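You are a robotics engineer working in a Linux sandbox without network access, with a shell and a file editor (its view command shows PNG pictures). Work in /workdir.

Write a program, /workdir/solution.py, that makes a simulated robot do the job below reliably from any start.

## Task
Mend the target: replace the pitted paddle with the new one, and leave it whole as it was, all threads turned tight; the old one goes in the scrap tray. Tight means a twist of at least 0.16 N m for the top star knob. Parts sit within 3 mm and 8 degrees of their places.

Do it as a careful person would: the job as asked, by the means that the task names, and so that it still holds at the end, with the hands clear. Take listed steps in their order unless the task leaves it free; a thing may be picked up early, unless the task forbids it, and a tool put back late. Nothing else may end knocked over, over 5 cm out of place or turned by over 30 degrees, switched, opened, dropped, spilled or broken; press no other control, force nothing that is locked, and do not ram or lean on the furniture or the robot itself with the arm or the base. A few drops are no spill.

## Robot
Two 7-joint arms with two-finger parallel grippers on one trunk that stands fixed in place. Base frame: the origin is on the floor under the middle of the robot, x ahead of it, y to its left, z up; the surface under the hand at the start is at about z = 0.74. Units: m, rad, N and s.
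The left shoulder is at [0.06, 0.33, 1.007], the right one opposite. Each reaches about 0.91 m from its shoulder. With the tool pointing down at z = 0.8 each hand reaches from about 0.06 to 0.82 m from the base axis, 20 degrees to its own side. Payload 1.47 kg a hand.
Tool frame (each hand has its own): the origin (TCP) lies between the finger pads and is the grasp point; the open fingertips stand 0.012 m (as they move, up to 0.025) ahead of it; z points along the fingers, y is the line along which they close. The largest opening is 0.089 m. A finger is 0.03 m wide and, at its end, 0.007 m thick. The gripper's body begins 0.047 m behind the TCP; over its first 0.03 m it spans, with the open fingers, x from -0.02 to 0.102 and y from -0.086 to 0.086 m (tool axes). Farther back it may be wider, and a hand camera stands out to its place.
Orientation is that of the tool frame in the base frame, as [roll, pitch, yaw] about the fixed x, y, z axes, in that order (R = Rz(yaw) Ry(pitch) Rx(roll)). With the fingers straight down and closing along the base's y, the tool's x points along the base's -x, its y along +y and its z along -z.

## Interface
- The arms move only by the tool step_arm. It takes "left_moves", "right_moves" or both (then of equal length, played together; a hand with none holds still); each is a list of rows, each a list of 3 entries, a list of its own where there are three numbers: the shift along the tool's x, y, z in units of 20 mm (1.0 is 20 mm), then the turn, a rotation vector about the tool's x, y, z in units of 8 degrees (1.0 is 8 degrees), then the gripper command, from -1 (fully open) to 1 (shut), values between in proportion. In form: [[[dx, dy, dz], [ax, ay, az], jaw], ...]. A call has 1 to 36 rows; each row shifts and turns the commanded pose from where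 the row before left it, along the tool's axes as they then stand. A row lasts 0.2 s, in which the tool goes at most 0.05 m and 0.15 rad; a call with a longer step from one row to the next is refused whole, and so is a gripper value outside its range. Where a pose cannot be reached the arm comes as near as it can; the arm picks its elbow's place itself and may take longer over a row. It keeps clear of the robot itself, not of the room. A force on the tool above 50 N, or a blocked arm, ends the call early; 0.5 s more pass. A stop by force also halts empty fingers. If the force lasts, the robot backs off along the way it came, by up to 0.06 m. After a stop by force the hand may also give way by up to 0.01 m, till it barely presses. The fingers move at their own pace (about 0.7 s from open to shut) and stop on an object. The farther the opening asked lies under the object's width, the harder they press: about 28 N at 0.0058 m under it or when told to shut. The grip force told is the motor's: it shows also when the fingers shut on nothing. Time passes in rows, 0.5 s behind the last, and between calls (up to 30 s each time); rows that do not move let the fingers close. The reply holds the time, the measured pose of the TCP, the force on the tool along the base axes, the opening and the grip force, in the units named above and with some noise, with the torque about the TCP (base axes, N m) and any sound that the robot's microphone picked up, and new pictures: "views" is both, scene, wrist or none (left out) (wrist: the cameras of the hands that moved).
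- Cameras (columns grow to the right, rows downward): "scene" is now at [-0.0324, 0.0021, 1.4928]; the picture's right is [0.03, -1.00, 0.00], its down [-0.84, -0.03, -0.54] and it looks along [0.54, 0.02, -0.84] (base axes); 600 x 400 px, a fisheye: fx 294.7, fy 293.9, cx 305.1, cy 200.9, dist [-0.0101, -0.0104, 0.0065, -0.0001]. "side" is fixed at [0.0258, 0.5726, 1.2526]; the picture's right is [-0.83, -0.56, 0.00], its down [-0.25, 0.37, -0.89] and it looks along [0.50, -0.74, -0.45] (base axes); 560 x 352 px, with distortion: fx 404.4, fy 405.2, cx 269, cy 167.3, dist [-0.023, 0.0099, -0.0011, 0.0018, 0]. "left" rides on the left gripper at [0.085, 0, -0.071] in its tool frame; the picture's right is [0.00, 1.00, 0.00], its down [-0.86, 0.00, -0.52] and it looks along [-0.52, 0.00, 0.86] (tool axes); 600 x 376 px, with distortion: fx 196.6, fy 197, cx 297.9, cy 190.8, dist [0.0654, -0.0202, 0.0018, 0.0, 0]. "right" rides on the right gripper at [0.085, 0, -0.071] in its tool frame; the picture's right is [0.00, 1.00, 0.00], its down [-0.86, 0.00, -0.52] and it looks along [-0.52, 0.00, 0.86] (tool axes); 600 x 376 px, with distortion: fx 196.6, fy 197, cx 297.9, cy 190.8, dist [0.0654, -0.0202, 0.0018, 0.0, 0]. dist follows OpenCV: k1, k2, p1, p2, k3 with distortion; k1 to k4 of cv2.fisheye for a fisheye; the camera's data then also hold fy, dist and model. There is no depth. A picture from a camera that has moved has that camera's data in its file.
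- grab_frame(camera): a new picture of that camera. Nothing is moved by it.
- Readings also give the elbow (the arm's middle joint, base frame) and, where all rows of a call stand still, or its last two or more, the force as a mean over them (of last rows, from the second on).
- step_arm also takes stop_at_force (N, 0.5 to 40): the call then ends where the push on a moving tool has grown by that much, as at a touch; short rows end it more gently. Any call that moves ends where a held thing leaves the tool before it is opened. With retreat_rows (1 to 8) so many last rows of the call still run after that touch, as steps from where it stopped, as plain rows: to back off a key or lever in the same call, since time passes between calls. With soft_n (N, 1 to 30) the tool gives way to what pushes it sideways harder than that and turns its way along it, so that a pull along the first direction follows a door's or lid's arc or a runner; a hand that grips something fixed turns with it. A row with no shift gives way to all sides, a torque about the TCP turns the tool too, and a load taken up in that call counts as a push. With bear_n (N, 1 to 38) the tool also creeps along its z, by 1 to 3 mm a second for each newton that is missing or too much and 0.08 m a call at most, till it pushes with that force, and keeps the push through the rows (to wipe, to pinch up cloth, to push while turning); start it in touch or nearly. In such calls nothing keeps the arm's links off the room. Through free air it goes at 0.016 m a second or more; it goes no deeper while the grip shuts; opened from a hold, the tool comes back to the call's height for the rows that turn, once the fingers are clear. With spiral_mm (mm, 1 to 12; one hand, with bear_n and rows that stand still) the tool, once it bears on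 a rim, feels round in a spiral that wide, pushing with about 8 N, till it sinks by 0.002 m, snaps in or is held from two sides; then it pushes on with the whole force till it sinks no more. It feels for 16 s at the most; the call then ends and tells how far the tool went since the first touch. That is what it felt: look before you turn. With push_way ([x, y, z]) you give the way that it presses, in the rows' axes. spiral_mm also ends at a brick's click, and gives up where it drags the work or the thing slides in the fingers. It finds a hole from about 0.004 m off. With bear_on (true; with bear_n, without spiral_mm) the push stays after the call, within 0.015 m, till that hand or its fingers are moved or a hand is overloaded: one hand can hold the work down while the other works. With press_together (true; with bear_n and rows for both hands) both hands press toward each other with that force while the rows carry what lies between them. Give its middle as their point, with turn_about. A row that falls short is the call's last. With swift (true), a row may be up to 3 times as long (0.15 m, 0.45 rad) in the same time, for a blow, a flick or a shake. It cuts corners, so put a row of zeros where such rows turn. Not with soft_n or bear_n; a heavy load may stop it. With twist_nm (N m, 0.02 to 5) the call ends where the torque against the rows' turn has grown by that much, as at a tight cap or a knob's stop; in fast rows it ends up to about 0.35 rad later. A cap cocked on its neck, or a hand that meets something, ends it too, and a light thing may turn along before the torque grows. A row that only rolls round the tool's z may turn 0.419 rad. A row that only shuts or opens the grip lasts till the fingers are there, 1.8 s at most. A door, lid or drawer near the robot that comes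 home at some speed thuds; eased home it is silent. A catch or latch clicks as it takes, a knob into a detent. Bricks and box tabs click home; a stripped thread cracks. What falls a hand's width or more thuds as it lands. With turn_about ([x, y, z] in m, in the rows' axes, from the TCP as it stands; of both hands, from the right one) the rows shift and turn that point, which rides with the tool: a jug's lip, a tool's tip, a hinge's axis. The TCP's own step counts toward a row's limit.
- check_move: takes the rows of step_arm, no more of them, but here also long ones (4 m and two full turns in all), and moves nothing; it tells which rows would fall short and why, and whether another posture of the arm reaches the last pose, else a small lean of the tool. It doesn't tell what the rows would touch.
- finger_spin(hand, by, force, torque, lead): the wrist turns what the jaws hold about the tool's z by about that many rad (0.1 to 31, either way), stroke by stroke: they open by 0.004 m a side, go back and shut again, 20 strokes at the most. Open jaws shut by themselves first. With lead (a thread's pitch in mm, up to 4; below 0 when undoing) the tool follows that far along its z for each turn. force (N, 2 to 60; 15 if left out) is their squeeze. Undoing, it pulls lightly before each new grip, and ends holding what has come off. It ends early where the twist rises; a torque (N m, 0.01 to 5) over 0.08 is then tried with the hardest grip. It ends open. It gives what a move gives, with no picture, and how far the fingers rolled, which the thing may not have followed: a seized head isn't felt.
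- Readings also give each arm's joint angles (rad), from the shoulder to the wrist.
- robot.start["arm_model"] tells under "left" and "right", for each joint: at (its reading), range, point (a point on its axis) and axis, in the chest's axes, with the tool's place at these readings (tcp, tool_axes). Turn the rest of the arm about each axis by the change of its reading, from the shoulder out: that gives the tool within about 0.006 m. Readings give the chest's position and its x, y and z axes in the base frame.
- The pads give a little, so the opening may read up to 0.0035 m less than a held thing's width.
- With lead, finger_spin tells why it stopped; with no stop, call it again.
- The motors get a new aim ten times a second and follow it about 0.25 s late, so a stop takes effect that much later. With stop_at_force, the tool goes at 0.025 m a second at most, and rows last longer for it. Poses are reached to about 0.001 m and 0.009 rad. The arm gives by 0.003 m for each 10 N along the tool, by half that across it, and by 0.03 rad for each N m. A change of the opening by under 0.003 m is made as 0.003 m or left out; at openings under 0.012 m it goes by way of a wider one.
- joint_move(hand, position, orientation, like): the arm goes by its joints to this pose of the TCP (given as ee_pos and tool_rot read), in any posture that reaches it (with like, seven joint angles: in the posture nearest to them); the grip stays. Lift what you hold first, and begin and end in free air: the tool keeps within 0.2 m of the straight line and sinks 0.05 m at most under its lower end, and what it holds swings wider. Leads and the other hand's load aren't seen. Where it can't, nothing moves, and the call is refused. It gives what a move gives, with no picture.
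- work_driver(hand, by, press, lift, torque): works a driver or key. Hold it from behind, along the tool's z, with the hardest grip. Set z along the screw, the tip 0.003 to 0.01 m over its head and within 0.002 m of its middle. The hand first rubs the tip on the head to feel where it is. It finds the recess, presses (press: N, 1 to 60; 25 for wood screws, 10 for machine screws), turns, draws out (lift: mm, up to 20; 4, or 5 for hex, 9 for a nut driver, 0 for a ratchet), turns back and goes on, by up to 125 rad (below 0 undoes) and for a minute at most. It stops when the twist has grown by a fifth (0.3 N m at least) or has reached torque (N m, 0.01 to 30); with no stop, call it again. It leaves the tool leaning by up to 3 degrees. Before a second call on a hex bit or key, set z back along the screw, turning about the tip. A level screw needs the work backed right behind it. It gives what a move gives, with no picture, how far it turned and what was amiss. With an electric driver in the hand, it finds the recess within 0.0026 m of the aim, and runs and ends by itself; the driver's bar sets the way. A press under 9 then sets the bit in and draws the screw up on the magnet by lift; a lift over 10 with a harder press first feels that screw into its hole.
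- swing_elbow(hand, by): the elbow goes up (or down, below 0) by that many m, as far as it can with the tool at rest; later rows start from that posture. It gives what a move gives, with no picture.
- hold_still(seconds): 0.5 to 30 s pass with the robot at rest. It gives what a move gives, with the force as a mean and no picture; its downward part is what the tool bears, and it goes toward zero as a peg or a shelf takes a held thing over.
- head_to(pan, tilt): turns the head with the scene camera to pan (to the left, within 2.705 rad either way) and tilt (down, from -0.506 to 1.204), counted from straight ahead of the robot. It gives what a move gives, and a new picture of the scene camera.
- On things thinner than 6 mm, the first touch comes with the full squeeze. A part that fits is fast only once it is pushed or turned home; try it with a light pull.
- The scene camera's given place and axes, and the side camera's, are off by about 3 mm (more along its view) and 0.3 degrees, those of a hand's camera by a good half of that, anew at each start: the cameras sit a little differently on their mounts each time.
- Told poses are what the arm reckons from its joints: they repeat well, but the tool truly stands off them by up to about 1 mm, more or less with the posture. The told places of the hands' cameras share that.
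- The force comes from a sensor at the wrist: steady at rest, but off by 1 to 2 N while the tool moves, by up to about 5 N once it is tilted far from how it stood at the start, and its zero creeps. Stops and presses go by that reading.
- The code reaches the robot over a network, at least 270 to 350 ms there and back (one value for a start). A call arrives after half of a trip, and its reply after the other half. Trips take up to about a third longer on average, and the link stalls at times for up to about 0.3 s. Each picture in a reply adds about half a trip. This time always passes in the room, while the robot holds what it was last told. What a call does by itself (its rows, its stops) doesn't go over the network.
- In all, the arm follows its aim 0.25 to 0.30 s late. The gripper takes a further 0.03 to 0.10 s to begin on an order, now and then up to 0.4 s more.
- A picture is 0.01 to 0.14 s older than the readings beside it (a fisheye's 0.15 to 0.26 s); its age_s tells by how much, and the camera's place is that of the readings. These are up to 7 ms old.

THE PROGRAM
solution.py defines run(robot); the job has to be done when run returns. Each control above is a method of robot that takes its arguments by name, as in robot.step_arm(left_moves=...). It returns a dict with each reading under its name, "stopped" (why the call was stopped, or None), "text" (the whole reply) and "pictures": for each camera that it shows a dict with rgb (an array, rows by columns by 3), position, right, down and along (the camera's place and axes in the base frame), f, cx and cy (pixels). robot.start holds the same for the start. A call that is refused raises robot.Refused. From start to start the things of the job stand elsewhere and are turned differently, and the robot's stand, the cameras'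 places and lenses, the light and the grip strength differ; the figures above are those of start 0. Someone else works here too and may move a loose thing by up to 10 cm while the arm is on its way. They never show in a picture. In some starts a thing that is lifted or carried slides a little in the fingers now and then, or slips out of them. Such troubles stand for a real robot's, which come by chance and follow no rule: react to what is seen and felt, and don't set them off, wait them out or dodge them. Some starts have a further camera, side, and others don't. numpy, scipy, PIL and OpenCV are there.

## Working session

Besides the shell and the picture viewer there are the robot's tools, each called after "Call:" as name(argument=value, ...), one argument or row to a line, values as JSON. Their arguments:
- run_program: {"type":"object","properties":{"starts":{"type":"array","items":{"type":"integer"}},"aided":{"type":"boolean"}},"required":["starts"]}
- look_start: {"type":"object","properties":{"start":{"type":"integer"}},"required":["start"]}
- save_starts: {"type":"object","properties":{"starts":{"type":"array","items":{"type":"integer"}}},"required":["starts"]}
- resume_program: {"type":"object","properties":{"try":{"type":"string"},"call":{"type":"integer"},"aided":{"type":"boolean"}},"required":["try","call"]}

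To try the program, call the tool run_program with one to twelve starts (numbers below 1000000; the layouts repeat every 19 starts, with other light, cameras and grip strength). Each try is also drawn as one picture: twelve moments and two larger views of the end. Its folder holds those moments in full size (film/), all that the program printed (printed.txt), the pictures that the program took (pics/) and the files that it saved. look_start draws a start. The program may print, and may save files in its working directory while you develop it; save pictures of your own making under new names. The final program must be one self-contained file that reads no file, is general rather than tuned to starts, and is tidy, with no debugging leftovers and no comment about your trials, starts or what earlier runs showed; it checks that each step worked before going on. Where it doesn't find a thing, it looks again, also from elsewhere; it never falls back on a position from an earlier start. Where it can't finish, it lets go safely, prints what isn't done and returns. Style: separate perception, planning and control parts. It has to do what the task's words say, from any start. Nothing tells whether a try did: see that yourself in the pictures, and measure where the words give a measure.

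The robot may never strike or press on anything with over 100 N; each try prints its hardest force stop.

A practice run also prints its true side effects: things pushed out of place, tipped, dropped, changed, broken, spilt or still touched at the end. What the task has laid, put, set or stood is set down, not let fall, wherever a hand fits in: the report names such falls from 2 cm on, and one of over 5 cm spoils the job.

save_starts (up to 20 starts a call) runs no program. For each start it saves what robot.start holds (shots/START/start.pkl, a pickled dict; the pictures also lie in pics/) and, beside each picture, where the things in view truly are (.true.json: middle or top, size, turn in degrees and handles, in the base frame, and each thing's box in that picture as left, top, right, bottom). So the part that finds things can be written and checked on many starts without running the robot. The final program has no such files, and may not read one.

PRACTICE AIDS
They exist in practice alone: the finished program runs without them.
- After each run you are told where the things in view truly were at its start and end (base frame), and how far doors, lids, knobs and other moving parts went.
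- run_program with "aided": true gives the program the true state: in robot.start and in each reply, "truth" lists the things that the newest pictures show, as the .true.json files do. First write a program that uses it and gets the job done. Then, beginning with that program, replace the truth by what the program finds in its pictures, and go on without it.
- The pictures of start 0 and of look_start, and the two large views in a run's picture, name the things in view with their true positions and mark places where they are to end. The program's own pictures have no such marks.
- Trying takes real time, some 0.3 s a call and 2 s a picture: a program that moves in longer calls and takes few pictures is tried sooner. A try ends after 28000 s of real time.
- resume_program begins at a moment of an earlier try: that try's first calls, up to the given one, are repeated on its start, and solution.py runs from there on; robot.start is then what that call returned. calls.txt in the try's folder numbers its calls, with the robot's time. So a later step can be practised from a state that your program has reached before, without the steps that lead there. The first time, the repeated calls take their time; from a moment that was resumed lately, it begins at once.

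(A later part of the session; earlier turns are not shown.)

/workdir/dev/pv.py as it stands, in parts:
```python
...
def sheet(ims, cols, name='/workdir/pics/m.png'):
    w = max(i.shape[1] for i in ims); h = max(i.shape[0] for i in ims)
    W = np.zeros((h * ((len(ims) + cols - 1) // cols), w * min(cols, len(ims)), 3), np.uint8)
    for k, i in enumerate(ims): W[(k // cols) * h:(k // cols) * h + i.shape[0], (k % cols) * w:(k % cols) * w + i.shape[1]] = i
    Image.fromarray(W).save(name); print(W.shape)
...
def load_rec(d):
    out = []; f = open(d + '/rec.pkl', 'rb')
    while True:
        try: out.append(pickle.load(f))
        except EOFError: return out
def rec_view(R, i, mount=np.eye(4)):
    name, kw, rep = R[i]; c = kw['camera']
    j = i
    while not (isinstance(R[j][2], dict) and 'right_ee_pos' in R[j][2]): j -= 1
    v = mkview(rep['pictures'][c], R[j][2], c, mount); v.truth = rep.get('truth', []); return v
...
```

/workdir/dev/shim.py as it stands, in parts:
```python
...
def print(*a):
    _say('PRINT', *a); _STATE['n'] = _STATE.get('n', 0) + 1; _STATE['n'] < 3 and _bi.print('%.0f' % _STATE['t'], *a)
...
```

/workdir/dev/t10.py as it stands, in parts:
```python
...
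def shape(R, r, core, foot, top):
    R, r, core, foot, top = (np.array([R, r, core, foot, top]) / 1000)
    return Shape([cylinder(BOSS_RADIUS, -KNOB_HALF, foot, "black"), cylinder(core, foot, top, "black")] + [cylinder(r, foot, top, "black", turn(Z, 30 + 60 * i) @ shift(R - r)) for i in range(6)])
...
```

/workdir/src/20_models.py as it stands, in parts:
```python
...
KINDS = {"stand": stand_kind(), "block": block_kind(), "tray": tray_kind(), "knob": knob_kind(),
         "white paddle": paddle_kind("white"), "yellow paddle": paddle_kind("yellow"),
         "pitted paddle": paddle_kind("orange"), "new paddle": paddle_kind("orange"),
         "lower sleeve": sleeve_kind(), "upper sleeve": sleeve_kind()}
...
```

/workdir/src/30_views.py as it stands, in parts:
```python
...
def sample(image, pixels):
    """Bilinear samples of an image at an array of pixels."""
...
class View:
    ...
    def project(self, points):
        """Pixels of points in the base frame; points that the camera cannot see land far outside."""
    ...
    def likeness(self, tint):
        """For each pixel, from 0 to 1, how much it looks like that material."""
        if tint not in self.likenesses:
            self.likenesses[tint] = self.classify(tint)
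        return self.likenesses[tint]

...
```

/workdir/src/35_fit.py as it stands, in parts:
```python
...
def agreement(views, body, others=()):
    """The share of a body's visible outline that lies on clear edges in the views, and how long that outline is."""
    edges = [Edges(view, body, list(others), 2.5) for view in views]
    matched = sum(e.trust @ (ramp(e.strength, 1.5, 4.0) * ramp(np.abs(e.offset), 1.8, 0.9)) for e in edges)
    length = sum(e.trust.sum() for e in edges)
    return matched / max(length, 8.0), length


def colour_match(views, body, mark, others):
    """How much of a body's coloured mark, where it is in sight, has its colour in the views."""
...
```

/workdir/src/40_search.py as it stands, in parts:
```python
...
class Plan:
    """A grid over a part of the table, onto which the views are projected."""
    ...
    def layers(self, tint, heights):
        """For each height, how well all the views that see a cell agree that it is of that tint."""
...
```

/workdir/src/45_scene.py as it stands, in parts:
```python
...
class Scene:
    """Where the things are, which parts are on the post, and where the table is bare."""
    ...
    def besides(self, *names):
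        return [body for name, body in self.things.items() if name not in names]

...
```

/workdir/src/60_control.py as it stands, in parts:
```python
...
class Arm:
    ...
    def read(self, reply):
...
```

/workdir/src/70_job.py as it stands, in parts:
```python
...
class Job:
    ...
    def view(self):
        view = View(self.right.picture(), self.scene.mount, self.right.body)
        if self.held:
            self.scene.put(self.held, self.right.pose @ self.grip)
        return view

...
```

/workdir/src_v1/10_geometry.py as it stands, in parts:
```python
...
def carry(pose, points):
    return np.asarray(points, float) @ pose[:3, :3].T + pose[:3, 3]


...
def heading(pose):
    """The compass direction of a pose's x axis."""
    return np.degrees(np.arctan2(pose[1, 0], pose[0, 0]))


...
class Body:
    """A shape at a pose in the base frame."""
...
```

```bash
cd /workdir; cat > dev/tr.sh <<'E'
#!/bin/sh
# tr.sh run t0 t1 [width]
awk -v a=$2 -v b=$3 '$1+0>=a && $1+0<=b' /workdir/runs/$1/trace.txt | grep -v " off " | sed 's/bring_over_post/bop/; s/stop_at_force/saf/; s/  */ /g; s/(right hand): force the row.s lin.*/f/' | cut -c1-${4:-190}
E
chmod +x dev/tr.sh; dev/tr.sh 018_start29 85 113; echo; dev/tr.sh 018_start29 135 153 | tail -8; echo; dev/tr.sh 018_start24 120 139 | tail -8;  echo; dev/tr.sh 018_start25 270 341
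```

```text
 85.5 #33 pick.unscrew.regrip_knob r 16 [ 0.628 -0.037 0.9389] F [3.0, 0.7, 1.0] Tz 0.01 w 0.0339 
 91.2 #34 take_off.pick.unscrew r 24 {'twist_nm': 0.2} [ 0.6293 -0.0382 0.9401] F [3.9, -0.6, 0.8] Tz -0.04 w 0.0339 
 92.7 #35 comes_off.<genexpr>.feel r 3 {'saf': 3} [ 0.6292 -0.0381 0.9401] F [3.5, -0.3, -0.1] Tz -0.03 w 0.0339 STOP 3 f
 93.8 #36 unscrew.comes_off.move r 1 [ 0.6291 -0.0382 0.9402] F [5.8, 0.7, -0.1] Tz 0.01 w 0.0339 
 99.9 #37 pick.unscrew.regrip_knob r 16 [ 0.628 -0.0368 0.9392] F [4.0, 1.9, -0.2] Tz -0.03 w 0.0333 
 105.7 #38 take_off.pick.unscrew r 24 {'twist_nm': 0.2} [ 0.6294 -0.0381 0.94 ] F [4.2, -0.9, -0.5] Tz -0.02 w 0.0333 
 107.2 #39 comes_off.<genexpr>.feel r 3 {'saf': 3} [ 0.6287 -0.0383 0.9403] F [4.4, -0.7, -3.3] Tz 0.0 w 0.0333 
 108.7 #40 pick.lift.feel r 2 {'saf': 5} [ 0.6284 -0.038 0.9403] F [3.9, -0.1, -0.3] Tz -0.02 w 0.0333 STOP 2 f
 110.3 #41 pick.lift.feel r 3 {'saf': 9} [ 0.6282 -0.038 0.9402] F [3.4, 0.3, -3.1] Tz 0.01 w 0.0333 STOP 3 f
 112.3 #42 abandon.let_go.grip r 1 [ 0.6286 -0.0379 0.9402] F [-0.1, -0.3, -0.3] Tz 0.0 w 0.052 
 112.3 PRINT Trying to unscrew the knob: the knob is caught

 140.1 #57 pick.unscrew.regrip_knob r 16 [ 0.6272 -0.0372 0.94 ] F [2.8, 0.3, -0.9] Tz 0.01 w 0.0336 
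 145.8 #58 take_off.pick.unscrew r 24 {'twist_nm': 0.5} [ 0.6278 -0.0379 0.9408] F [5.0, -1.9, -0.2] Tz -0.03 w 0.0336 
 147.3 #59 comes_off.<genexpr>.feel r 3 {'saf': 3} [ 0.6275 -0.0379 0.9409] F [4.6, -1.0, -3.1] Tz -0.03 w 0.0336 
 148.8 #60 pick.lift.feel r 2 {'saf': 5} [ 0.6272 -0.038 0.9411] F [4.2, -0.8, -0.4] Tz 0.0 w 0.0336 STOP 2 f
 150.6 #61 pick.lift.feel r 3 {'saf': 9} [ 0.6267 -0.0385 0.941 ] F [4.0, -1.3, -0.5] Tz -0.03 w 0.0336 STOP 3 f
 152.3 #62 abandon.let_go.grip r 1 [ 0.6265 -0.0386 0.9414] F [0.1, -0.6, -0.6] Tz 0.0 w 0.0512 
 152.3 PRINT Trying to unscrew the knob: the knob is caught

 125.1 #46 pick.unscrew.regrip_knob r 16 [ 0.6208 -0.0694 0.9415] F [2.2, 0.3, 2.3] Tz -0.01 w 0.0326 
 130.7 #47 take_off.pick.unscrew r 24 {'twist_nm': 0.2} [ 0.6214 -0.0696 0.9426] F [2.5, -1.7, 2.3] Tz -0.03 w 0.0326 
 132.2 #48 comes_off.<genexpr>.feel r 3 {'saf': 3} [ 0.6214 -0.0697 0.9426] F [3.6, 0.0, 0.6] Tz 0.0 w 0.0326 STOP 3 f
 133.4 #49 comes_off.<genexpr>.feel r 2 {'saf': 3} [ 0.6214 -0.0696 0.9426] F [3.9, -0.9, -1.8] Tz 0.02 w 0.0326 
 134.8 #50 pick.lift.feel r 2 {'saf': 5} [ 0.6213 -0.0696 0.9426] F [4.1, 0.1, 0.9] Tz -0.01 w 0.0326 STOP 2 f
 136.3 #51 pick.lift.feel r 2 {'saf': 9} [ 0.6203 -0.0694 0.943 ] F [4.3, 0.0, 0.9] Tz 0.02 w 0.0326 STOP 2 f
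 138.0 #52 abandon.let_go.grip r 1 [ 0.62 -0.0695 0.9426] F [-0.2, -0.3, 0.4] Tz 0.0 w 0.0515 
 138.0 PRINT Trying to unscrew the knob: the knob is caught

 270.2 #111 scrap.go_above.travel r 6 [0.4037 0.0106 0.9849] F [0.4, -0.3, -1.7] Tz 0.04 w 0.0199 
 270.2 refine stand 1 0.99 at [ 0.476 -0.198 0.741] err [ 2. -0.8 0.6] yaw -100.2/-100 tilt 0.0/0
 270.2 grip_on pitted paddle change [-0.3 0.2 0.5 0.1 -1.3 -0. ] share 0.94 at [0.407 0.014 0.955] err [0.9 1. 0.7] yaw 44.8/45 tilt 5.9/6
 270.2 refine tray 1 0.72 at [0.437 0.042 0.741] err [1.5 2.1 0.5] yaw 90.0/-90 tilt 0.0/0
 272.2 #113 set_down.go_above.travel r 1 [0.4047 0.0106 0.9852] F [0.2, -0.2, -1.3] Tz 0.03 w 0.0199 
 274.4 #114 scrap.set_down.move r 5 [0.4049 0.0115 0.8388] F [0.6, -0.3, -1.4] Tz 0.05 w 0.0199 
 277.1 #115 scrap.set_down.feel r 9 {'saf': 3} [0.405 0.0116 0.7967] F [0.2, 0.0, -1.1] Tz 0.04 w 0.0199 
 279.3 #116 scrap.set_down.feel r 10 {'saf': 2} [0.4061 0.0118 0.7889] F [0.6, -0.3, 0.1] Tz 0.03 w 0.0199 STOP 6 f
 280.6 #117 leave.let_go.grip r 1 [0.4055 0.0111 0.789 ] F [0.2, -0.3, -0.2] Tz 0.04 w 0.0384 
 282.1 #118 set_down.leave.move r 3 [0.3998 0.0066 0.8386] F [0.5, -0.2, -0.3] Tz 0.04 w 0.0384 
 282.1 refine pitted paddle 1 0.96 at [0.41 0.015 0.758] err [ 1.7 0.3 -0.2] yaw 44.8/45 tilt 6.8/7
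 284.9 #120 leave.go_above.travel r 6 [0.3997 0.0062 0.9849] F [0.5, -0.2, -0.3] Tz 0.04 w 0.0384 
 284.9 ===== put the pitted paddle in the scrap tray True
 284.9 PRINT Trying to put on the new paddle: there is no room to grip the new paddle
 289.2 #121 look_near.view_from.travel r 14 [ 0.4449 -0.5008 0.9859] F [0.2, 0.1, -0.2] Tz 0.02 w 0.0384 
 291.6 #123 look_near.view_from.travel r 4 [ 0.5251 -0.3852 0.9857] F [0.1, -0.3, -0.3] Tz 0.02 w 0.0384 
 291.6 refine new paddle 2 0.00 at [ 0.476 -0.197 0.838] err [ 10.1 231.5 92.1] yaw -135.3/-12 tilt 0.0/90
 291.6 refine new paddle 2 0.00 at [ 0.476 -0.197 0.923] err [ 10.1 231.5 177.1] yaw -135.3/-12 tilt 0.0/90
 291.6 refine new paddle 2 0.96 at [ 0.399 -0.448 0.75 ] err [ 1.7 0.1 -0.3] yaw -12.2/-12 tilt 90.6/90
 291.6 refine new paddle 2 0.86 at [ 0.52 -0.422 0.746] err [50.3 10.6 -1.3] yaw -143.7/-12 tilt 83.7/90
 291.6 refine new paddle 2 0.91 at [ 0.507 -0.409 0.747] err [44.9 16.1 -1.1] yaw -127.7/-12 tilt 84.0/90
 291.6 refine new paddle 2 0.83 at [ 0.433 -0.403 0.749] err [15.3 18.4 -0.5] yaw -61.5/-12 tilt 86.0/90
 291.6 refine new paddle 2 0.56 at [ 0.421 -0.514 0.748] err [ 10.6 -26.5 -0.9] yaw 49.7/-12 tilt 95.7/90
 291.6 grasp new paddle cost 5.4 open 0.044 [ 0. -0.0302 0. ] yaw -192 room 0.0013
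 299.1 #125 close_on.go_above.travel r 20 [ 0.4022 -0.4493 0.9849] F [0.3, 0.5, -0.5] Tz 0.03 w 0.0445 
 299.1 refine stand 1 0.98 at [ 0.475 -0.197 0.74 ] err [1.4 0.3 0.5] yaw -100.2/-100 tilt 0.0/0
 299.1 refine new paddle 1 0.97 at [ 0.399 -0.448 0.75 ] err [1.5 0.1 0.8] yaw -12.0/-12 tilt 89.5/90
 299.1 grasp new paddle cost 5.0 open 0.044 [ 0. -0.0302 0. ] yaw -192 room 0.0020
 302.1 #127 close_on.hover.move r 5 [ 0.4071 -0.4512 0.8402] F [0.7, -0.5, 0.1] Tz 0.03 w 0.0445 
 302.1 refine block 2 0.79 at [ 0.505 -0.392 0.739] err [ 1. -0.5 -1. ] yaw -101.4/-101 tilt 0.0/0
 302.1 refine new paddle 2 0.96 at [ 0.399 -0.448 0.75 ] err [1.7 0.1 0.7] yaw -12.1/-12 tilt 89.6/90
 302.1 grasp new paddle clutter 0.0092 cost 5.0 open 0.044 [ 0. -0.0302 0. ] yaw -192 room 0.0025
 305.1 #129 close_on.hover.move r 1 [ 0.4049 -0.4502 0.8201] F [0.0, -0.3, 0.0] Tz 0.03 w 0.0445 
 307.6 #130 close_on.reach_for.feel r 8 {'saf': 4} [ 0.4023 -0.449 0.78 ] F [0.5, -0.3, -0.2] Tz 0.03 w 0.0445 
 309.0 #131 close_on.reach_for.grip r 1 [ 0.4022 -0.449 0.78 ] F [0.4, -0.3, -0.2] Tz 0.03 w 0.026 
 310.8 #132 pick.lift.feel r 4 {'saf': 5} [ 0.4021 -0.4492 0.8003] F [0.1, -0.2, -1.5] Tz 0.02 w 0.026 
 312.6 #133 lift.go_above.travel r 7 [ 0.4017 -0.4492 0.9771] F [0.3, -0.1, -0.8] Tz 0.03 w 0.0 STOP 5 (right hand): the held thing left the tool; the commanded pose is now the measured one
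 312.6 PRINT Trying to put on the new paddle: the part slipped out of the fingers
 314.2 #134 abandon.let_go.grip r 1 [ 0.402 -0.4494 0.9773] F [0.3, -0.4, -0.4] Tz 0.02 w 0.0437 
 319.5 #135 look_near.view_from.travel r 22 [ 0.3946 -0.5121 0.9843] F [0.6, -0.1, -0.7] Tz 0.03 w 0.0437 
 322.0 #137 look_near.view_from.travel r 4 [ 0.4821 -0.4015 0.9847] F [0.4, -0.4, -0.4] Tz 0.03 w 0.0437 
 322.0 refine new paddle 2 0.00 at [ 0.476 -0.197 0.837] err [134.7 246. 90.5] yaw -9.9/-1 tilt 0.1/90
 322.0 refine new paddle 2 0.00 at [ 0.476 -0.197 0.923] err [134.4 244.1 177. ] yaw -12.6/-1 tilt 0.0/90
 322.0 refine new paddle 2 0.97 at [ 0.342 -0.45 0.75 ] err [ 1.7 -0.5 0. ] yaw -1.4/-1 tilt 90.0/90
 322.0 refine new paddle 2 0.84 at [ 0.461 -0.407 0.747] err [49.6 16.7 -0.5] yaw -139.5/-1 tilt 84.6/90
 322.0 refine new paddle 2 0.88 at [ 0.43 -0.386 0.747] err [36.8 25. -0.7] yaw -107.0/-1 tilt 85.0/90
 322.0 refine new paddle 2 0.50 at [ 0.37 -0.396 0.749] err [12.8 21. -0.5] yaw -54.0/-1 tilt 86.5/90
 322.0 refine new paddle 2 0.57 at [ 0.478 -0.453 0.746] err [56.1 -1.7 -1.6] yaw 178.9/-1 tilt 88.8/90
 322.0 grasp new paddle cost 1.9 open 0.035 [ 0. -0.0222 0. ] yaw -181 room 0.0063
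 328.9 #139 close_on.go_above.travel r 19 [ 0.3445 -0.45 0.9844] F [0.4, -0.7, -0.8] Tz 0.02 w 0.0347 
 328.9 refine new paddle 1 0.99 at [ 0.343 -0.45 0.751] err [ 1.9 -0.4 1. ] yaw -1.3/-1 tilt 90.0/90
 328.9 grasp new paddle cost 1.5 open 0.035 [ 0. -0.0222 0. ] yaw -181 room 0.0067
 331.7 #141 close_on.hover.move r 6 [ 0.349 -0.4491 0.8322] F [0.4, -0.1, -0.5] Tz 0.03 w 0.0347 
 331.7 refine new paddle 2 0.99 at [ 0.343 -0.449 0.751] err [ 1.9 -0.3 1.2] yaw -1.3/-1 tilt 89.6/90
 331.7 grasp new paddle clutter 0.0020 cost 2.5 open 0.035 [ 0. -0.0262 0. ] yaw -181 room 0.0108
 334.2 #143 close_on.hover.move r 1 [ 0.3485 -0.4504 0.8165] F [0.4, -0.2, -0.6] Tz 0.03 w 0.0347 
 336.9 #144 close_on.reach_for.feel r 9 {'saf': 4} [ 0.3449 -0.449 0.7766] F [0.3, -0.3, -0.2] Tz 0.02 w 0.0347 
 338.2 #145 close_on.reach_for.grip r 1 [ 0.3445 -0.4487 0.7763] F [0.6, -0.1, -0.3] Tz 0.03 w 0.026 
 339.9 #146 pick.lift.feel r 4 {'saf': 5} [ 0.3452 -0.4494 0.7966] F [0.1, -0.4, -0.8] Tz 0.02 w 0.0 STOP 4 (right hand): the held thing left the tool; the commanded pose is now the measured
 339.9 PRINT Trying to put on the new paddle: the part slipped out of the fingers
```

```bash
cd /workdir; dev/tr.sh 018_start25 341 385 | grep -v "refine\|look_near" | head -24; echo; dev/tr.sh 018_start33 295 350 | grep -v "look_near" | grep -v "paddle 2 0\.[0-8]"; echo; for s in 6 14; do grep "grasp new" runs/016_start$s/trace.txt | cut -c1-140 | head -4; done
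```

```text
 341.2 #147 abandon.let_go.grip r 1 [ 0.3453 -0.4494 0.7966] F [0.3, -0.5, -0.7] Tz 0.02 w 0.0347 
 342.4 #148 recover.grip r 1 [ 0.3453 -0.4494 0.7966] F [0.2, -0.4, -0.9] Tz 0.02 w 0.0347 
 350.5 #149 recover.feel r 36 {'saf': 6} [ 0.3457 -0.4491 0.9751] F [0.3, -0.4, -0.7] Tz 0.02 w 0.0347 
 351.8 #150 recover.feel r 2 {'saf': 6} [ 0.3452 -0.449 0.9846] F [0.1, -0.5, -0.7] Tz 0.01 w 0.0347 
 359.4 grasp new paddle cost 1.9 open 0.035 [ 0. -0.0222 0. ] yaw -181 room 0.0063
 366.7 #155 close_on.go_above.travel r 18 [ 0.3436 -0.4495 0.9851] F [0.3, -0.2, -0.4] Tz 0.02 w 0.0347 
 366.7 grasp new paddle cost 1.5 open 0.035 [ 0. -0.0222 0. ] yaw -181 room 0.0067
 369.7 #157 close_on.hover.move r 6 [ 0.349 -0.4501 0.8318] F [0.2, -0.2, -0.8] Tz 0.03 w 0.0347 
 369.7 grasp new paddle clutter 0.0010 cost 1.5 open 0.035 [ 0. -0.0222 0. ] yaw -181 room 0.0069
 372.3 #159 close_on.hover.move r 1 [ 0.3468 -0.4496 0.8131] F [0.4, -0.3, -0.4] Tz 0.02 w 0.0347 
 374.8 #160 close_on.reach_for.feel r 8 {'saf': 4} [ 0.3447 -0.4498 0.7729] F [0.2, -0.4, -0.5] Tz 0.02 w 0.0347 
 376.1 #161 close_on.reach_for.grip r 1 [ 0.3445 -0.4498 0.7728] F [0.4, -0.1, -0.2] Tz 0.03 w 0.026 
 377.8 #162 pick.lift.feel r 4 {'saf': 5} [ 0.3443 -0.45 0.7927] F [0.4, -0.2, -1.7] Tz 0.02 w 0.026 
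 380.2 #163 lift.go_above.travel r 7 [ 0.3439 -0.4496 0.9845] F [0.2, -0.2, -1.6] Tz 0.02 w 0.026 
 383.5 #164 bop.pass_to_left.travel r 12 [ 0.4499 -0.0299 1.043 ] F [0.3, -0.2, -1.6] Tz 0.03 w 0.026 
 383.5 grip_on new paddle change [-1.7 0.4 1.1 0.1 0.2 -0. ] share 0.99 at [ 0.451 -0.031 1.019] err [0.8 0.9 0.1] yaw 90.0/90 tilt 89.9/90

 295.9 #120 leave.go_above.travel r 6 [ 0.3479 -0.0473 0.9856] F [0.1, 0.6, 0.3] Tz -0.01 w 0.0385 
 295.9 ===== put the pitted paddle in the scrap tray True
 295.9 grasp new paddle cost 5.5 open 0.044 [0. 0.0302 0. ] yaw -338 room 0.0027
 302.7 #121 close_on.go_above.travel r 27 [ 0.3507 -0.4968 0.9847] F [0.1, 0.6, 0.3] Tz -0.01 w 0.0444 
 302.7 refine stand 1 1.00 at [ 0.474 -0.22 0.74 ] err [-0.9 0.9 -0.2] yaw -95.9/-96 tilt 0.0/0
 302.7 refine new paddle 1 0.98 at [ 0.352 -0.494 0.751] err [-0.7 -1.2 1.4] yaw -158.1/-159 tilt 88.8/90
 302.7 grasp new paddle cost 5.0 open 0.044 [0. 0.0302 0. ] yaw -338 room 0.0029
 305.7 #123 close_on.hover.move r 5 [ 0.3449 -0.4991 0.8414] F [-0.1, 0.6, 0.7] Tz 0.0 w 0.0444 
 305.7 refine block 2 0.83 at [ 0.397 -0.424 0.739] err [-0.7 -0.1 -0.8] yaw -91.1/-92 tilt 0.0/0
 305.7 refine new paddle 2 0.98 at [ 0.352 -0.495 0.75 ] err [-0.8 -1.4 0.5] yaw -158.5/-159 tilt 90.2/90
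 305.7 grasp new paddle clutter 0.0098 cost 5.0 open 0.044 [ 0. -0.0302 0. ] yaw -339 room 0.0019
 308.6 #125 close_on.hover.move r 1 [ 0.346 -0.4968 0.8201] F [0.2, 0.4, 0.3] Tz 0.0 w 0.0444 
 311.0 #126 close_on.reach_for.feel r 8 {'saf': 4} [ 0.3486 -0.4962 0.7804] F [-0.1, 0.5, 0.3] Tz 0.0 w 0.0444 
 312.5 #127 close_on.reach_for.grip r 1 [ 0.3486 -0.4962 0.7806] F [0.3, 0.3, 0.4] Tz 0.0 w 0.0259 
 314.2 #128 pick.lift.feel r 4 {'saf': 5} [ 0.3487 -0.4954 0.8007] F [0.1, 0.4, -0.7] Tz -0.01 w 0.0259 
 315.7 #129 lift.go_above.travel r 7 [ 0.3489 -0.4964 0.9137] F [0.0, 0.3, 0.3] Tz 0.0 w 0.0 STOP 4 (right hand): the held thing left the tool; the commanded pose is now the measured one
 315.7 PRINT Trying to put on the new paddle: the part slipped out of the fingers
 317.1 #130 abandon.let_go.grip r 1 [ 0.3491 -0.4964 0.9138] F [0.1, 0.4, 0.3] Tz 0.0 w 0.0437 
 318.3 #131 recover.grip r 1 [ 0.3491 -0.4964 0.9137] F [0.2, 0.3, 0.2] Tz 0.0 w 0.0437 
 322.2 #132 recover.feel r 15 {'saf': 6} [ 0.3485 -0.4959 0.9847] F [-0.2, 0.8, 0.2] Tz -0.02 w 0.0437 
 332.6 refine new paddle 2 0.95 at [ 0.379 -0.505 0.755] err [-0.6 -0.5 2. ] yaw -174.1/-174 tilt 8.3/173
 332.6 grasp new paddle cost 3.1 open 0.029 [0. 0. 0.0223] yaw -364 room 0.0032
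 343.8 #137 close_on.go_above.travel r 36 [ 0.3813 -0.5024 0.9848] F [-0.5, 0.6, -0.4] Tz 0.01 w 0.0289 
 345.3 #138 close_on.go_above.travel r 3 [ 0.3824 -0.5052 0.9846] F [-0.8, 0.4, -0.6] Tz 0.01 w 0.0289 
 345.3 refine stand 1 0.99 at [ 0.474 -0.22 0.74 ] err [-0.7 0.8 -0.3] yaw -96.1/-96 tilt 0.0/0
 345.3 refine new paddle 1 0.92 at [ 0.379 -0.505 0.755] err [-0.4 -0.8 1.8] yaw -173.5/-174 tilt 8.7/173
 345.3 grasp new paddle cost 2.3 open 0.029 [0. 0. 0.0223] yaw -363 room 0.0032
 349.6 #140 close_on.hover.move r 5 [ 0.3914 -0.5056 0.8359] F [-0.7, 0.4, -0.6] Tz 0.01 w 0.0289 
 349.6 refine block 2 0.87 at [ 0.397 -0.425 0.739] err [-1. -0.9 -1.4] yaw -91.4/-92 tilt 0.0/0
 349.6 refine new paddle 2 0.95 at [ 0.38 -0.506 0.753] err [-0.4 -0.9 -0.4] yaw -173.8/-174 tilt 7.6/173
 349.6 grasp new paddle clutter 0.0020 cost 4.0 open 0.029 [0. 0. 0.0305] yaw -354 room 0.0040

 270.2    grasp new paddle  cost 5.4 open 0.044 [0.     0.0302 0.    ] yaw -192 room 0.0010
 276.9    grasp new paddle  cost 5.0 open 0.044 [0.     0.0302 0.    ] yaw -192 room 0.0016
 279.7    grasp new paddle clutter 0.0106 cost 5.0 open 0.044 [0.     0.0302 0.    ] yaw -192 room 0.0020
 311.6    grasp new paddle  cost 0.0 open 0.044 [ 0.     -0.0222  0.    ] yaw -90 room 0.1169
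 334.0    grasp new paddle  cost 6.7 open 0.044 [-0.004   0.0302  0.    ] yaw -338 room 0.0011
 340.8    grasp new paddle  cost 5.0 open 0.044 [0.     0.0302 0.    ] yaw -339 room 0.0018
 343.7    grasp new paddle clutter 0.0097 cost 5.0 open 0.044 [0.     0.0302 0.    ] yaw -339 room 0.0019
 379.5    grasp new paddle  cost 0.0 open 0.044 [0.     0.0222 0.    ] yaw -90 room 0.1313
```

```bash
cd /workdir; dev/tr.sh 018_start33 400 408 | head -12; echo; dev/tr.sh 018_start35 350 357; echo; dev/tr.sh 018_start30 324 330; echo; dev/tr.sh 018_start29 412 418; echo; dev/tr.sh 018_start28 334 345; echo;  dev/tr.sh 018_start31 310 440 | grep "grasp\|reach_for\|PRINT\|block"
```

```text
 400.6 #157 leave.let_go.grip r 1 [ 0.4738 -0.221 0.8692] F [-0.3, 0.7, -0.1] Tz 0.0 w 0.0292 
 402.1 #158 put_on.leave.move r 3 [ 0.4736 -0.2205 0.9191] F [-0.4, 0.6, 0.0] Tz 0.0 w 0.0292 
 403.8 #159 leave.go_above.travel r 4 [ 0.4734 -0.2203 0.9853] F [-0.2, 0.3, 0.0] Tz 0.0 w 0.0292 
 403.8 refine new paddle 1 0.98 at [ 0.474 -0.223 0.837] err [-0.5 -1.5 1.3] yaw 83.6/83 tilt 1.2/177
 403.8 ===== put on the new paddle True
 403.8 grasp upper sleeve cost 0.0 open 0.036 [0. 0. 0.0223] yaw -89 room 0.0082
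 406.9 #161 close_on.go_above.travel r 4 [ 0.3481 -0.2997 0.9861] F [0.1, 0.8, 0.0] Tz -0.01 w 0.0363 
 406.9 refine stand 1 0.97 at [ 0.474 -0.222 0.74 ] err [-0.9 -0.8 -0.3] yaw -95.9/-96 tilt 0.0/0
 406.9 refine upper sleeve 1 0.00 at [ 0.349 -0.301 0.751] err [-1.2 -2.3 -0.4] yaw -88.8/-99 tilt 1.0/0
 406.9 refine upper sleeve 1 0.00 at [ 0.349 -0.302 0.751] err [-1.1 -3.3 -0.1] yaw -91.1/-99 tilt 8.2/0
 406.9 PRINT Trying to put back the sleeve: the upper sleeve is not where it was

 350.3 #152 leave.let_go.grip r 1 [ 0.5591 -0.1502 0.8689] F [-0.1, 0.2, -0.3] Tz 0.0 w 0.0384 
 351.8 #153 put_on.leave.move r 3 [ 0.5588 -0.1478 0.9192] F [0.1, 0.1, -0.4] Tz -0.01 w 0.0384 
 353.5 #154 leave.go_above.travel r 4 [ 0.5585 -0.1488 0.9855] F [-0.2, 0.2, -0.1] Tz 0.0 w 0.0384 
 353.5 refine new paddle 1 0.98 at [ 0.56 -0.151 0.837] err [ 0.7 -0.8 1.2] yaw 81.4/82 tilt 0.7/3
 353.5 ===== put on the new paddle True
 353.5 grasp upper sleeve cost 0.1 open 0.036 [0. 0. 0.0223] yaw -74 room 0.0087
 356.1 #156 close_on.go_above.travel r 4 [ 0.4432 -0.0701 0.9851] F [0.0, 0.1, -0.3] Tz 0.01 w 0.0354 
 356.1 refine stand 1 1.00 at [ 0.56 -0.151 0.74 ] err [ 0.9 -1.2 -0.1] yaw -97.8/-98 tilt 0.0/0
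 356.1 refine upper sleeve 1 0.24 at [ 0.444 -0.071 0.751] err [-0. -1.1 -0.1] yaw -89.1/-96 tilt 1.8/0
 356.1 refine upper sleeve 1 0.04 at [ 0.445 -0.072 0.751] err [ 0.5 -2.4 0.1] yaw -90.8/-96 tilt 10.9/0
 356.1 PRINT Trying to put back the sleeve: the upper sleeve is not where it was

 324.9 #138 put_on.leave.move r 3 [ 0.6224 -0.0845 0.9188] F [-0.2, 0.6, -0.1] Tz 0.0 w 0.0384 
 326.7 #139 leave.go_above.travel r 4 [ 0.6223 -0.0842 0.9846] F [-0.2, 0.7, -0.3] Tz 0.0 w 0.0384 
 326.7 refine new paddle 1 0.98 at [ 0.623 -0.081 0.838] err [1. 1.3 1.9] yaw 83.8/84 tilt 1.2/3
 326.7 ===== put on the new paddle True
 326.7 grasp upper sleeve cost 0.1 open 0.036 [0. 0. 0.0223] yaw -60 room 0.0078
 329.7 #141 close_on.go_above.travel r 6 [ 0.5042 -0.0121 0.9844] F [-0.4, 1.0, 0.0] Tz 0.0 w 0.0351 
 329.7 refine stand 1 0.99 at [ 0.623 -0.081 0.74 ] err [1.3 0.7 0.2] yaw -97.6/-98 tilt 0.0/0
 329.7 refine upper sleeve 1 0.00 at [ 0.505 -0.013 0.75 ] err [ 1. -0.2 -0.9] yaw -90.7/-90 tilt 1.3/0
 329.7 refine upper sleeve 1 0.00 at [ 0.505 -0.014 0.751] err [ 1.4 -1. -0.4] yaw -92.5/-90 tilt 8.1/0
 329.7 PRINT Trying to put back the sleeve: the upper sleeve is not where it was

 413.3 #185 put_on.leave.move r 3 [ 0.6258 -0.0384 0.918 ] F [0.3, -0.3, 0.0] Tz 0.0 w 0.0381 
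 415.0 #186 leave.go_above.travel r 4 [ 0.6258 -0.0388 0.9851] F [0.2, -0.2, 0.0] Tz 0.01 w 0.0381 
 415.0 refine new paddle 1 0.98 at [ 0.626 -0.038 0.838] err [-0.3 0.6 1.3] yaw 91.2/91 tilt 0.6/3
 415.0 ===== put on the new paddle True
 415.0 grasp upper sleeve cost 0.0 open 0.036 [0. 0. 0.0223] yaw -74 room 0.0088
 417.6 #188 close_on.go_above.travel r 4 [ 0.5037 -0.1187 0.9846] F [0.0, -0.1, -0.2] Tz 0.0 w 0.0352 
 417.6 refine stand 1 0.97 at [ 0.626 -0.038 0.74 ] err [0.3 0.1 0.2] yaw -87.5/-87 tilt 0.0/0
 417.6 refine upper sleeve 1 0.05 at [ 0.505 -0.119 0.751] err [-0.4 -0.3 0.2] yaw -89.5/-97 tilt 2.4/0
 417.6 refine upper sleeve 1 0.00 at [ 0.505 -0.12 0.752] err [-0.2 -1.2 0.6] yaw -91.1/-97 tilt 9.0/0
 417.6 PRINT Trying to put back the sleeve: the upper sleeve is not where it was

 334.1 #140 close_on.go_above.travel r 3 [ 0.601 -0.0228 0.9866] F [0.0, 0.1, -0.1] Tz 0.02 w 0.0353 
 334.1 refine stand 1 0.97 at [ 0.489 -0.08 0.741] err [0.7 1.8 0.5] yaw -71.6/-72 tilt 0.0/0
 334.1 refine upper sleeve 1 0.87 at [ 0.601 -0.024 0.751] err [ 0.2 -0.3 -0.1] yaw -59.1/-59 tilt 1.8/0
 334.1 grasp upper sleeve cost 0.0 open 0.036 [0. 0. 0.0223] yaw -74 room 0.0086
 337.8 #142 close_on.hover.move r 6 [ 0.6018 -0.0241 0.8338] F [0.0, 0.2, -0.2] Tz 0.01 w 0.0353 
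 337.8 refine upper sleeve 2 0.90 at [ 0.601 -0.024 0.75 ] err [ 0.1 0.1 -0.6] yaw -59.3/-59 tilt 0.3/0
 337.8 grasp upper sleeve clutter 0.0897 cost 0.0 open 0.036 [0. 0. 0.0223] yaw -74 room 0.0082
 340.0 #144 close_on.hover.move r 1 [ 0.6014 -0.0232 0.8139] F [0.1, 0.4, -0.1] Tz 0.02 w 0.0353 
 342.5 #145 close_on.reach_for.feel r 8 {'saf': 4} [ 0.6013 -0.0244 0.7733] F [0.0, 0.0, -0.2] Tz 0.01 w 0.0353 
 344.0 #146 close_on.reach_for.grip r 1 [ 0.6015 -0.0245 0.7734] F [0.0, 0.0, -0.3] Tz 0.02 w 0.0 
 344.0 PRINT Trying to put back the sleeve: the fingers did not get hold of the upper sleeve

 310.1 grasp new paddle cost 2.0 open 0.038 [0. 0. 0.0223] yaw -305 room 0.0238
 316.9 grasp new paddle cost 1.6 open 0.038 [0. 0. 0.0223] yaw -305 room 0.0234
 321.1 grasp new paddle clutter 0.0036 cost 1.6 open 0.038 [0. 0. 0.0223] yaw -305 room 0.0234
 327.1 #133 close_on.reach_for.feel r 9 {'saf': 4} [ 0.463 -0.2728 0.8134] F [-0.3, -0.3, 2.0] Tz 0.0 w 0.0383 STOP 6 f
 327.1 PRINT Trying to put on the new paddle: the fingers did not get hold of the new paddle
 346.5 grasp new paddle cost 2.7 open 0.029 [0. 0. 0.0223] yaw -285 room 0.0231
 357.8 grasp new paddle cost 2.0 open 0.029 [0. 0. 0.0223] yaw -285 room 0.0226
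 362.1 grasp new paddle clutter 0.0023 cost 3.3 open 0.029 [0. 0. 0.0223] yaw -295 room 0.0223
 368.3 #145 close_on.reach_for.feel r 9 {'saf': 4} [ 0.465 -0.2713 0.8112] F [0.9, -0.1, 1.3] Tz 0.0 w 0.029 STOP 6 f
 368.3 PRINT Trying to put on the new paddle: the fingers did not get hold of the new paddle
 387.6 grasp new paddle cost 3.4 open 0.038 [-0.008 0. 0.0223] yaw -285 room 0.0225
 398.9 grasp new paddle cost 2.7 open 0.038 [-0.008 0. 0.0223] yaw -285 room 0.0217
 403.1 grasp new paddle clutter 0.0020 cost 2.2 open 0.038 [-0.004 0. 0.0223] yaw -285 room 0.0220
 409.2 #157 close_on.reach_for.feel r 8 {'saf': 4} [ 0.4659 -0.2674 0.8117] F [0.2, -0.1, 1.6] Tz -0.02 w 0.0383 STOP 5 f
 409.2 PRINT Trying to put on the new paddle: the fingers did not get hold of the new paddle
 428.2 grasp new paddle cost 7.1 open 0.029 [-0.0075 0.0027 0.0223] yaw -305 room 0.0213
```

```bash
cd /workdir; cat > dev/k5.py <<'E'
exec(open('/workdir/dev/pv.py').read())
def show(d,ns,name):
    R=load_rec('runs/'+d)
    for i in ns:
        r=R[i][2]; t=[t for t in r.get('truth',[]) if t['name']==name and not abs(t['centre'][2]-0.813)<0.002]
        print(d,i,R[i][0],r.get('time_s'),r.get('right_gripper_force'),r.get('right_grip_width'),[(x['centre'],x['yaw'],x['tilt']) for x in t])
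show('018_start25',[130,131,132,133,144,145,146,147,161,162,163],'new paddle')
show('018_start33',[126,127,128,129,130],'new paddle')
show('018_start28',[141,142,143,144,145,146,147,148],'brass sleeve')
for d in ('016_start6','016_start14'):
    R=load_rec('runs/'+d); print(d,max(r[2].get('right_gripper_force',0) for r in R if isinstance(r[2],dict)))
E
python3 dev/k5.py; grep "refine block\|refine tray" runs/018_start31/trace.txt | cut -c1-130 | head
```

```text
018_start25 130 step_arm 307.6 0.1 0.0445 [([0.437, -0.457, 0.746], -12.0, 90)]
018_start25 131 step_arm 309.0 28.1 0.026 [([0.437, -0.456, 0.746], -12.0, 90)]
018_start25 132 step_arm 310.8 27.9 0.026 [([0.437, -0.457, 0.766], -12.0, 90)]
018_start25 133 step_arm 312.6 15.9 0.0 [([0.381, -0.45, 0.746], -1.0, 90)]
018_start25 144 step_arm 336.9 0.1 0.0347 [([0.381, -0.45, 0.746], -1.0, 90)]
018_start25 145 step_arm 338.2 28.0 0.026 [([0.381, -0.45, 0.746], -2.0, 90)]
018_start25 146 step_arm 339.9 22.4 0.0 [([0.38, -0.45, 0.746], -1.0, 90)]
018_start25 147 step_arm 341.2 0.1 0.0347 [([0.38, -0.45, 0.746], -1.0, 90)]
018_start25 161 step_arm 376.1 28.2 0.026 [([0.38, -0.45, 0.746], -1.0, 90)]
018_start25 162 step_arm 377.8 27.8 0.026 [([0.38, -0.45, 0.766], -1.0, 90)]
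018_start25 163 step_arm 380.2 28.4 0.026 [([0.38, -0.45, 0.958], -1.0, 90)]
018_start33 126 step_arm 311.0 0.1 0.0444 [([0.315, -0.508, 0.746], -159.0, 90)]
018_start33 127 step_arm 312.5 28.1 0.0259 [([0.316, -0.509, 0.746], -159.0, 90)]
018_start33 128 step_arm 314.2 28.0 0.0259 [([0.316, -0.508, 0.766], -159.0, 90)]
018_start33 129 step_arm 315.7 22.9 0.0 [([0.34, -0.509, 0.759], -174.0, 173)]
018_start33 130 step_arm 317.1 0.0 0.0437 [([0.34, -0.509, 0.759], -174.0, 173)]
018_start28 141 grab_frame None None None [([0.601, -0.024, 0.751], -59.0, 0)]
018_start28 142 step_arm 337.8 0.1 0.0353 [([0.601, -0.024, 0.751], -59.0, 0)]
018_start28 143 grab_frame None None None [([0.601, -0.024, 0.751], -59.0, 0)]
018_start28 144 step_arm 340.0 0.0 0.0353 [([0.632, -0.049, 0.751], -58.0, 0)]
018_start28 145 step_arm 342.5 0.0 0.0353 [([0.642, -0.058, 0.751], -58.0, 0)]
018_start28 146 step_arm 344.0 20.5 0.0 [([0.642, -0.058, 0.751], -58.0, 0)]
018_start28 147 step_arm 345.5 0.0 0.036 [([0.642, -0.058, 0.751], -58.0, 0)]
018_start28 148 step_arm 353.7 0.0 0.036 [([0.642, -0.058, 0.751], -58.0, 0)]
016_start6 28.6
016_start14 28.7
  35.1    refine block 4 0.47 at [ 0.554 -0.312  0.74 ] err [44.1 -1.  -0.1] yaw 89.8/-90 tilt 0.0/0
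  35.1    refine block 4 0.17 at [ 0.631 -0.675  0.74 ] err [ 121.1 -364.3    0. ] yaw 96.9/-90 tilt 0.0/0
  35.1    refine block 4 0.11 at [ 0.455 -0.625  0.74 ] err [ -54.7 -314.    -0. ] yaw 151.6/-90 tilt 0.0/0
  35.1    refine block 4 0.27 at [ 0.507 -0.315  0.74 ] err [-3.2 -3.8  0. ] yaw 80.1/-90 tilt 0.0/0
  35.1    refine block 4 0.15 at [ 0.521 -0.632  0.74 ] err [  10.9 -321.3   -0. ] yaw 36.7/-90 tilt 0.0/0
  35.1    refine tray 4 0.63 at [0.551 0.156 0.74 ] err [16.1 15.8  0.1] yaw -0.2/-90 tilt 0.0/0
  35.1    refine tray 4 0.83 at [0.535 0.14  0.74 ] err [ 0.1 -0.3  0.2] yaw 89.7/-90 tilt 0.0/0
  35.1    refine tray 4 0.54 at [0.519 0.156 0.74 ] err [-15.7  16.    0.2] yaw 179.4/-90 tilt 0.0/0
  35.1    refine tray 4 0.14 at [0.557 0.166 0.74 ] err [22.3 25.8 -0. ] yaw 41.1/-90 tilt 0.0/0
  35.1    refine tray 4 0.17 at [0.539 0.16  0.74 ] err [ 4.4 19.8 -0. ] yaw 154.6/-90 tilt 0.0/0
```

```bash
cd /workdir; cat >> dev/pv.py <<'E'
def load_cases(d):
    out = []; f = open(d + '/cases.pkl', 'rb')
    while True:
        try: out.append(pickle.load(f))
        except EOFError: return out
def open_case(R, case, cache={}):
    meth, args, (things, stack, mount), r = case
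    sc = Scene(); sc.things = {n: Body(KINDS[n].shape, p) for n, p in things.items()}; sc.stack = list(stack); sc.mount = mount
    def dec(x):
        if isinstance(x, tuple) and x[0] == 'view':
            v = rec_view(R, x[1]); v.pose = x[2]; v.n = x[1]; return v
        return [dec(y) for y in x] if isinstance(x, list) else x
    return sc, [dec(a) for a in args], r
def raw(view, crop, size):
    x0, y0, x1, y1 = crop; sc = size / max(x1 - x0, y1 - y0)
    return cv2.resize(np.clip(view.rgb[y0:y1, x0:x1], 0, 255).astype(np.uint8), None, fx=sc, fy=sc, interpolation=cv2.INTER_CUBIC)
def crop_of(v, b, pad=12):
    c = v.project(carry(b.pose, b.shape.corners)); c = c[c[:, 0] > -999]
    return np.r_[np.clip(c.min(0) - pad, 0, [590, 366]), np.clip(c.max(0) + pad, 10, [600, 376])].astype(int)
E
cat > dev/k6.py <<'E'
exec(open('/workdir/dev/pv.py').read())
ims=[]
for s in (33,35,30,29,28):
    d='runs/018_start%d'%s; R=load_rec(d); C=[c for c in load_cases(d) if c[0]=='refine' and c[1][0]=='upper sleeve' and c[1][1][2,3]<0.76 and len(c[1][2])==1]
    sc,(name,pose,views,*_),r=open_case(R,C[1]); v=views[0]
    b=Body(KINDS[name].shape,r[0]); cr=crop_of(v,b,8)
    px=v.project(carry(b.pose,[[0.007,0,0.011],[0,0.007,0.011],[-0.007,0,0.011]])); col=sample(v.smooth[...,:3],px)
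    hue=np.degrees(np.arctan2(3**.5*(col[:,1]-col[:,2]),2*col[:,0]-col[:,1]-col[:,2])); sat=np.ptp(col,axis=1)/(col.max(1)+8)
    print(s,round(r[1],2),round(agreement(views,b,sc.besides(name))[0],2),round(colour_match(views,b,KINDS[name].mark,sc.besides(name)),2),col.round(),hue.round(),sat.round(2))
    ims.append(raw(v,cr,200))
sheet(ims,5)
E
python3 dev/k6.py
```

```text
33 0.0 0.88 0.04 [[180. 179. 138.]
 [193. 190. 140.]
 [146. 135.  76.]] [58. 57. 52.] [0.22 0.26 0.45]
35 0.24 0.85 0.2 [[220. 207. 147.]
 [214. 205. 154.]
 [199. 177. 106.]] [50. 52. 47.] [0.32 0.27 0.45]
30 0.0 0.9 0.09 [[171. 161. 115.]
 [176. 166. 115.]
 [156. 140.  77.]] [50. 52. 49.] [0.31 0.33 0.48]
29 0.05 0.89 0.12 [[207. 197. 141.]
 [222. 210. 147.]
 [184. 169. 106.]] [52. 51. 49.] [0.31 0.33 0.41]
28 0.87 0.87 1.0 [[179. 154. 104.]
 [175. 148.  88.]
 [152. 124.  64.]] [41. 42. 42.] [0.4  0.48 0.55]
(200, 905, 3)
```

View /workdir/pics/m.png

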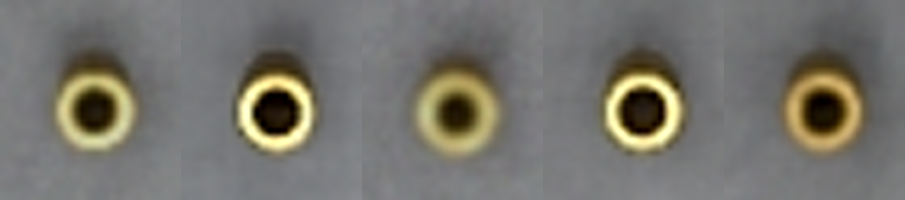

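```bash
cd /workdir; cat > dev/k7.py <<'E'
exec(open('/workdir/dev/pv.py').read())
d='runs/018_start31'; R=load_rec(d); C=[c for c in load_cases(d) if c[0]=='refine' and c[1][0]=='block']
sc,(name,pose,views,*_),r=open_case(R,C[0])
print([ (c[1][1][:2,3].round(3),round(heading(c[1][1]))) for c in C])
P=Plan(views,sc.besides()); L=P.layers('wood',[0.754])[0.754]
ims=[np.clip(v.rgb,0,255).astype(np.uint8) for v in views]+[np.dstack([(v.likeness('wood')*255).astype(np.uint8)]*3) for v in views]
ims=[cv2.resize(i,None,fx=0.6,fy=0.6) for i in ims]+[cv2.resize(np.dstack([(L[::-1,::-1]*255).astype(np.uint8)]*3),None,fx=0.9,fy=0.9)]
for v in views:
    col=sample(v.smooth[...,:3],v.project(np.array([[0.51+dx,-0.311+dy,0.754] for dx in(-0.08,0,0.08) for dy in (0.0,)])))
    hue=np.degrees(np.arctan2(3**.5*(col[:,1]-col[:,2]),2*col[:,0]-col[:,1]-col[:,2])); sat=np.ptp(col,axis=1)/(col.max(1)+8); print(hue.round(),sat.round(2),col.max(1).round())
sheet(ims,4)
E
python3 dev/k7.py
```

```text
[(array([ 0.552, -0.312]), 90), (array([ 0.636, -0.672]), 100), (array([ 0.456, -0.627]), 150), (array([ 0.501, -0.309]), 70), (array([ 0.519, -0.633]), 40)]
[31. 32. 35.] [0.33 0.4  0.41] [158. 162. 163.]
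[32. 33. 34.] [0.38 0.4  0.4 ] [146. 157. 164.]
[32. 33. 33.] [0.39 0.41 0.38] [147. 170. 178.]
[29. 33. 33.] [0.41 0.38 0.36] [154. 146. 183.]
(678, 1440, 3)
```

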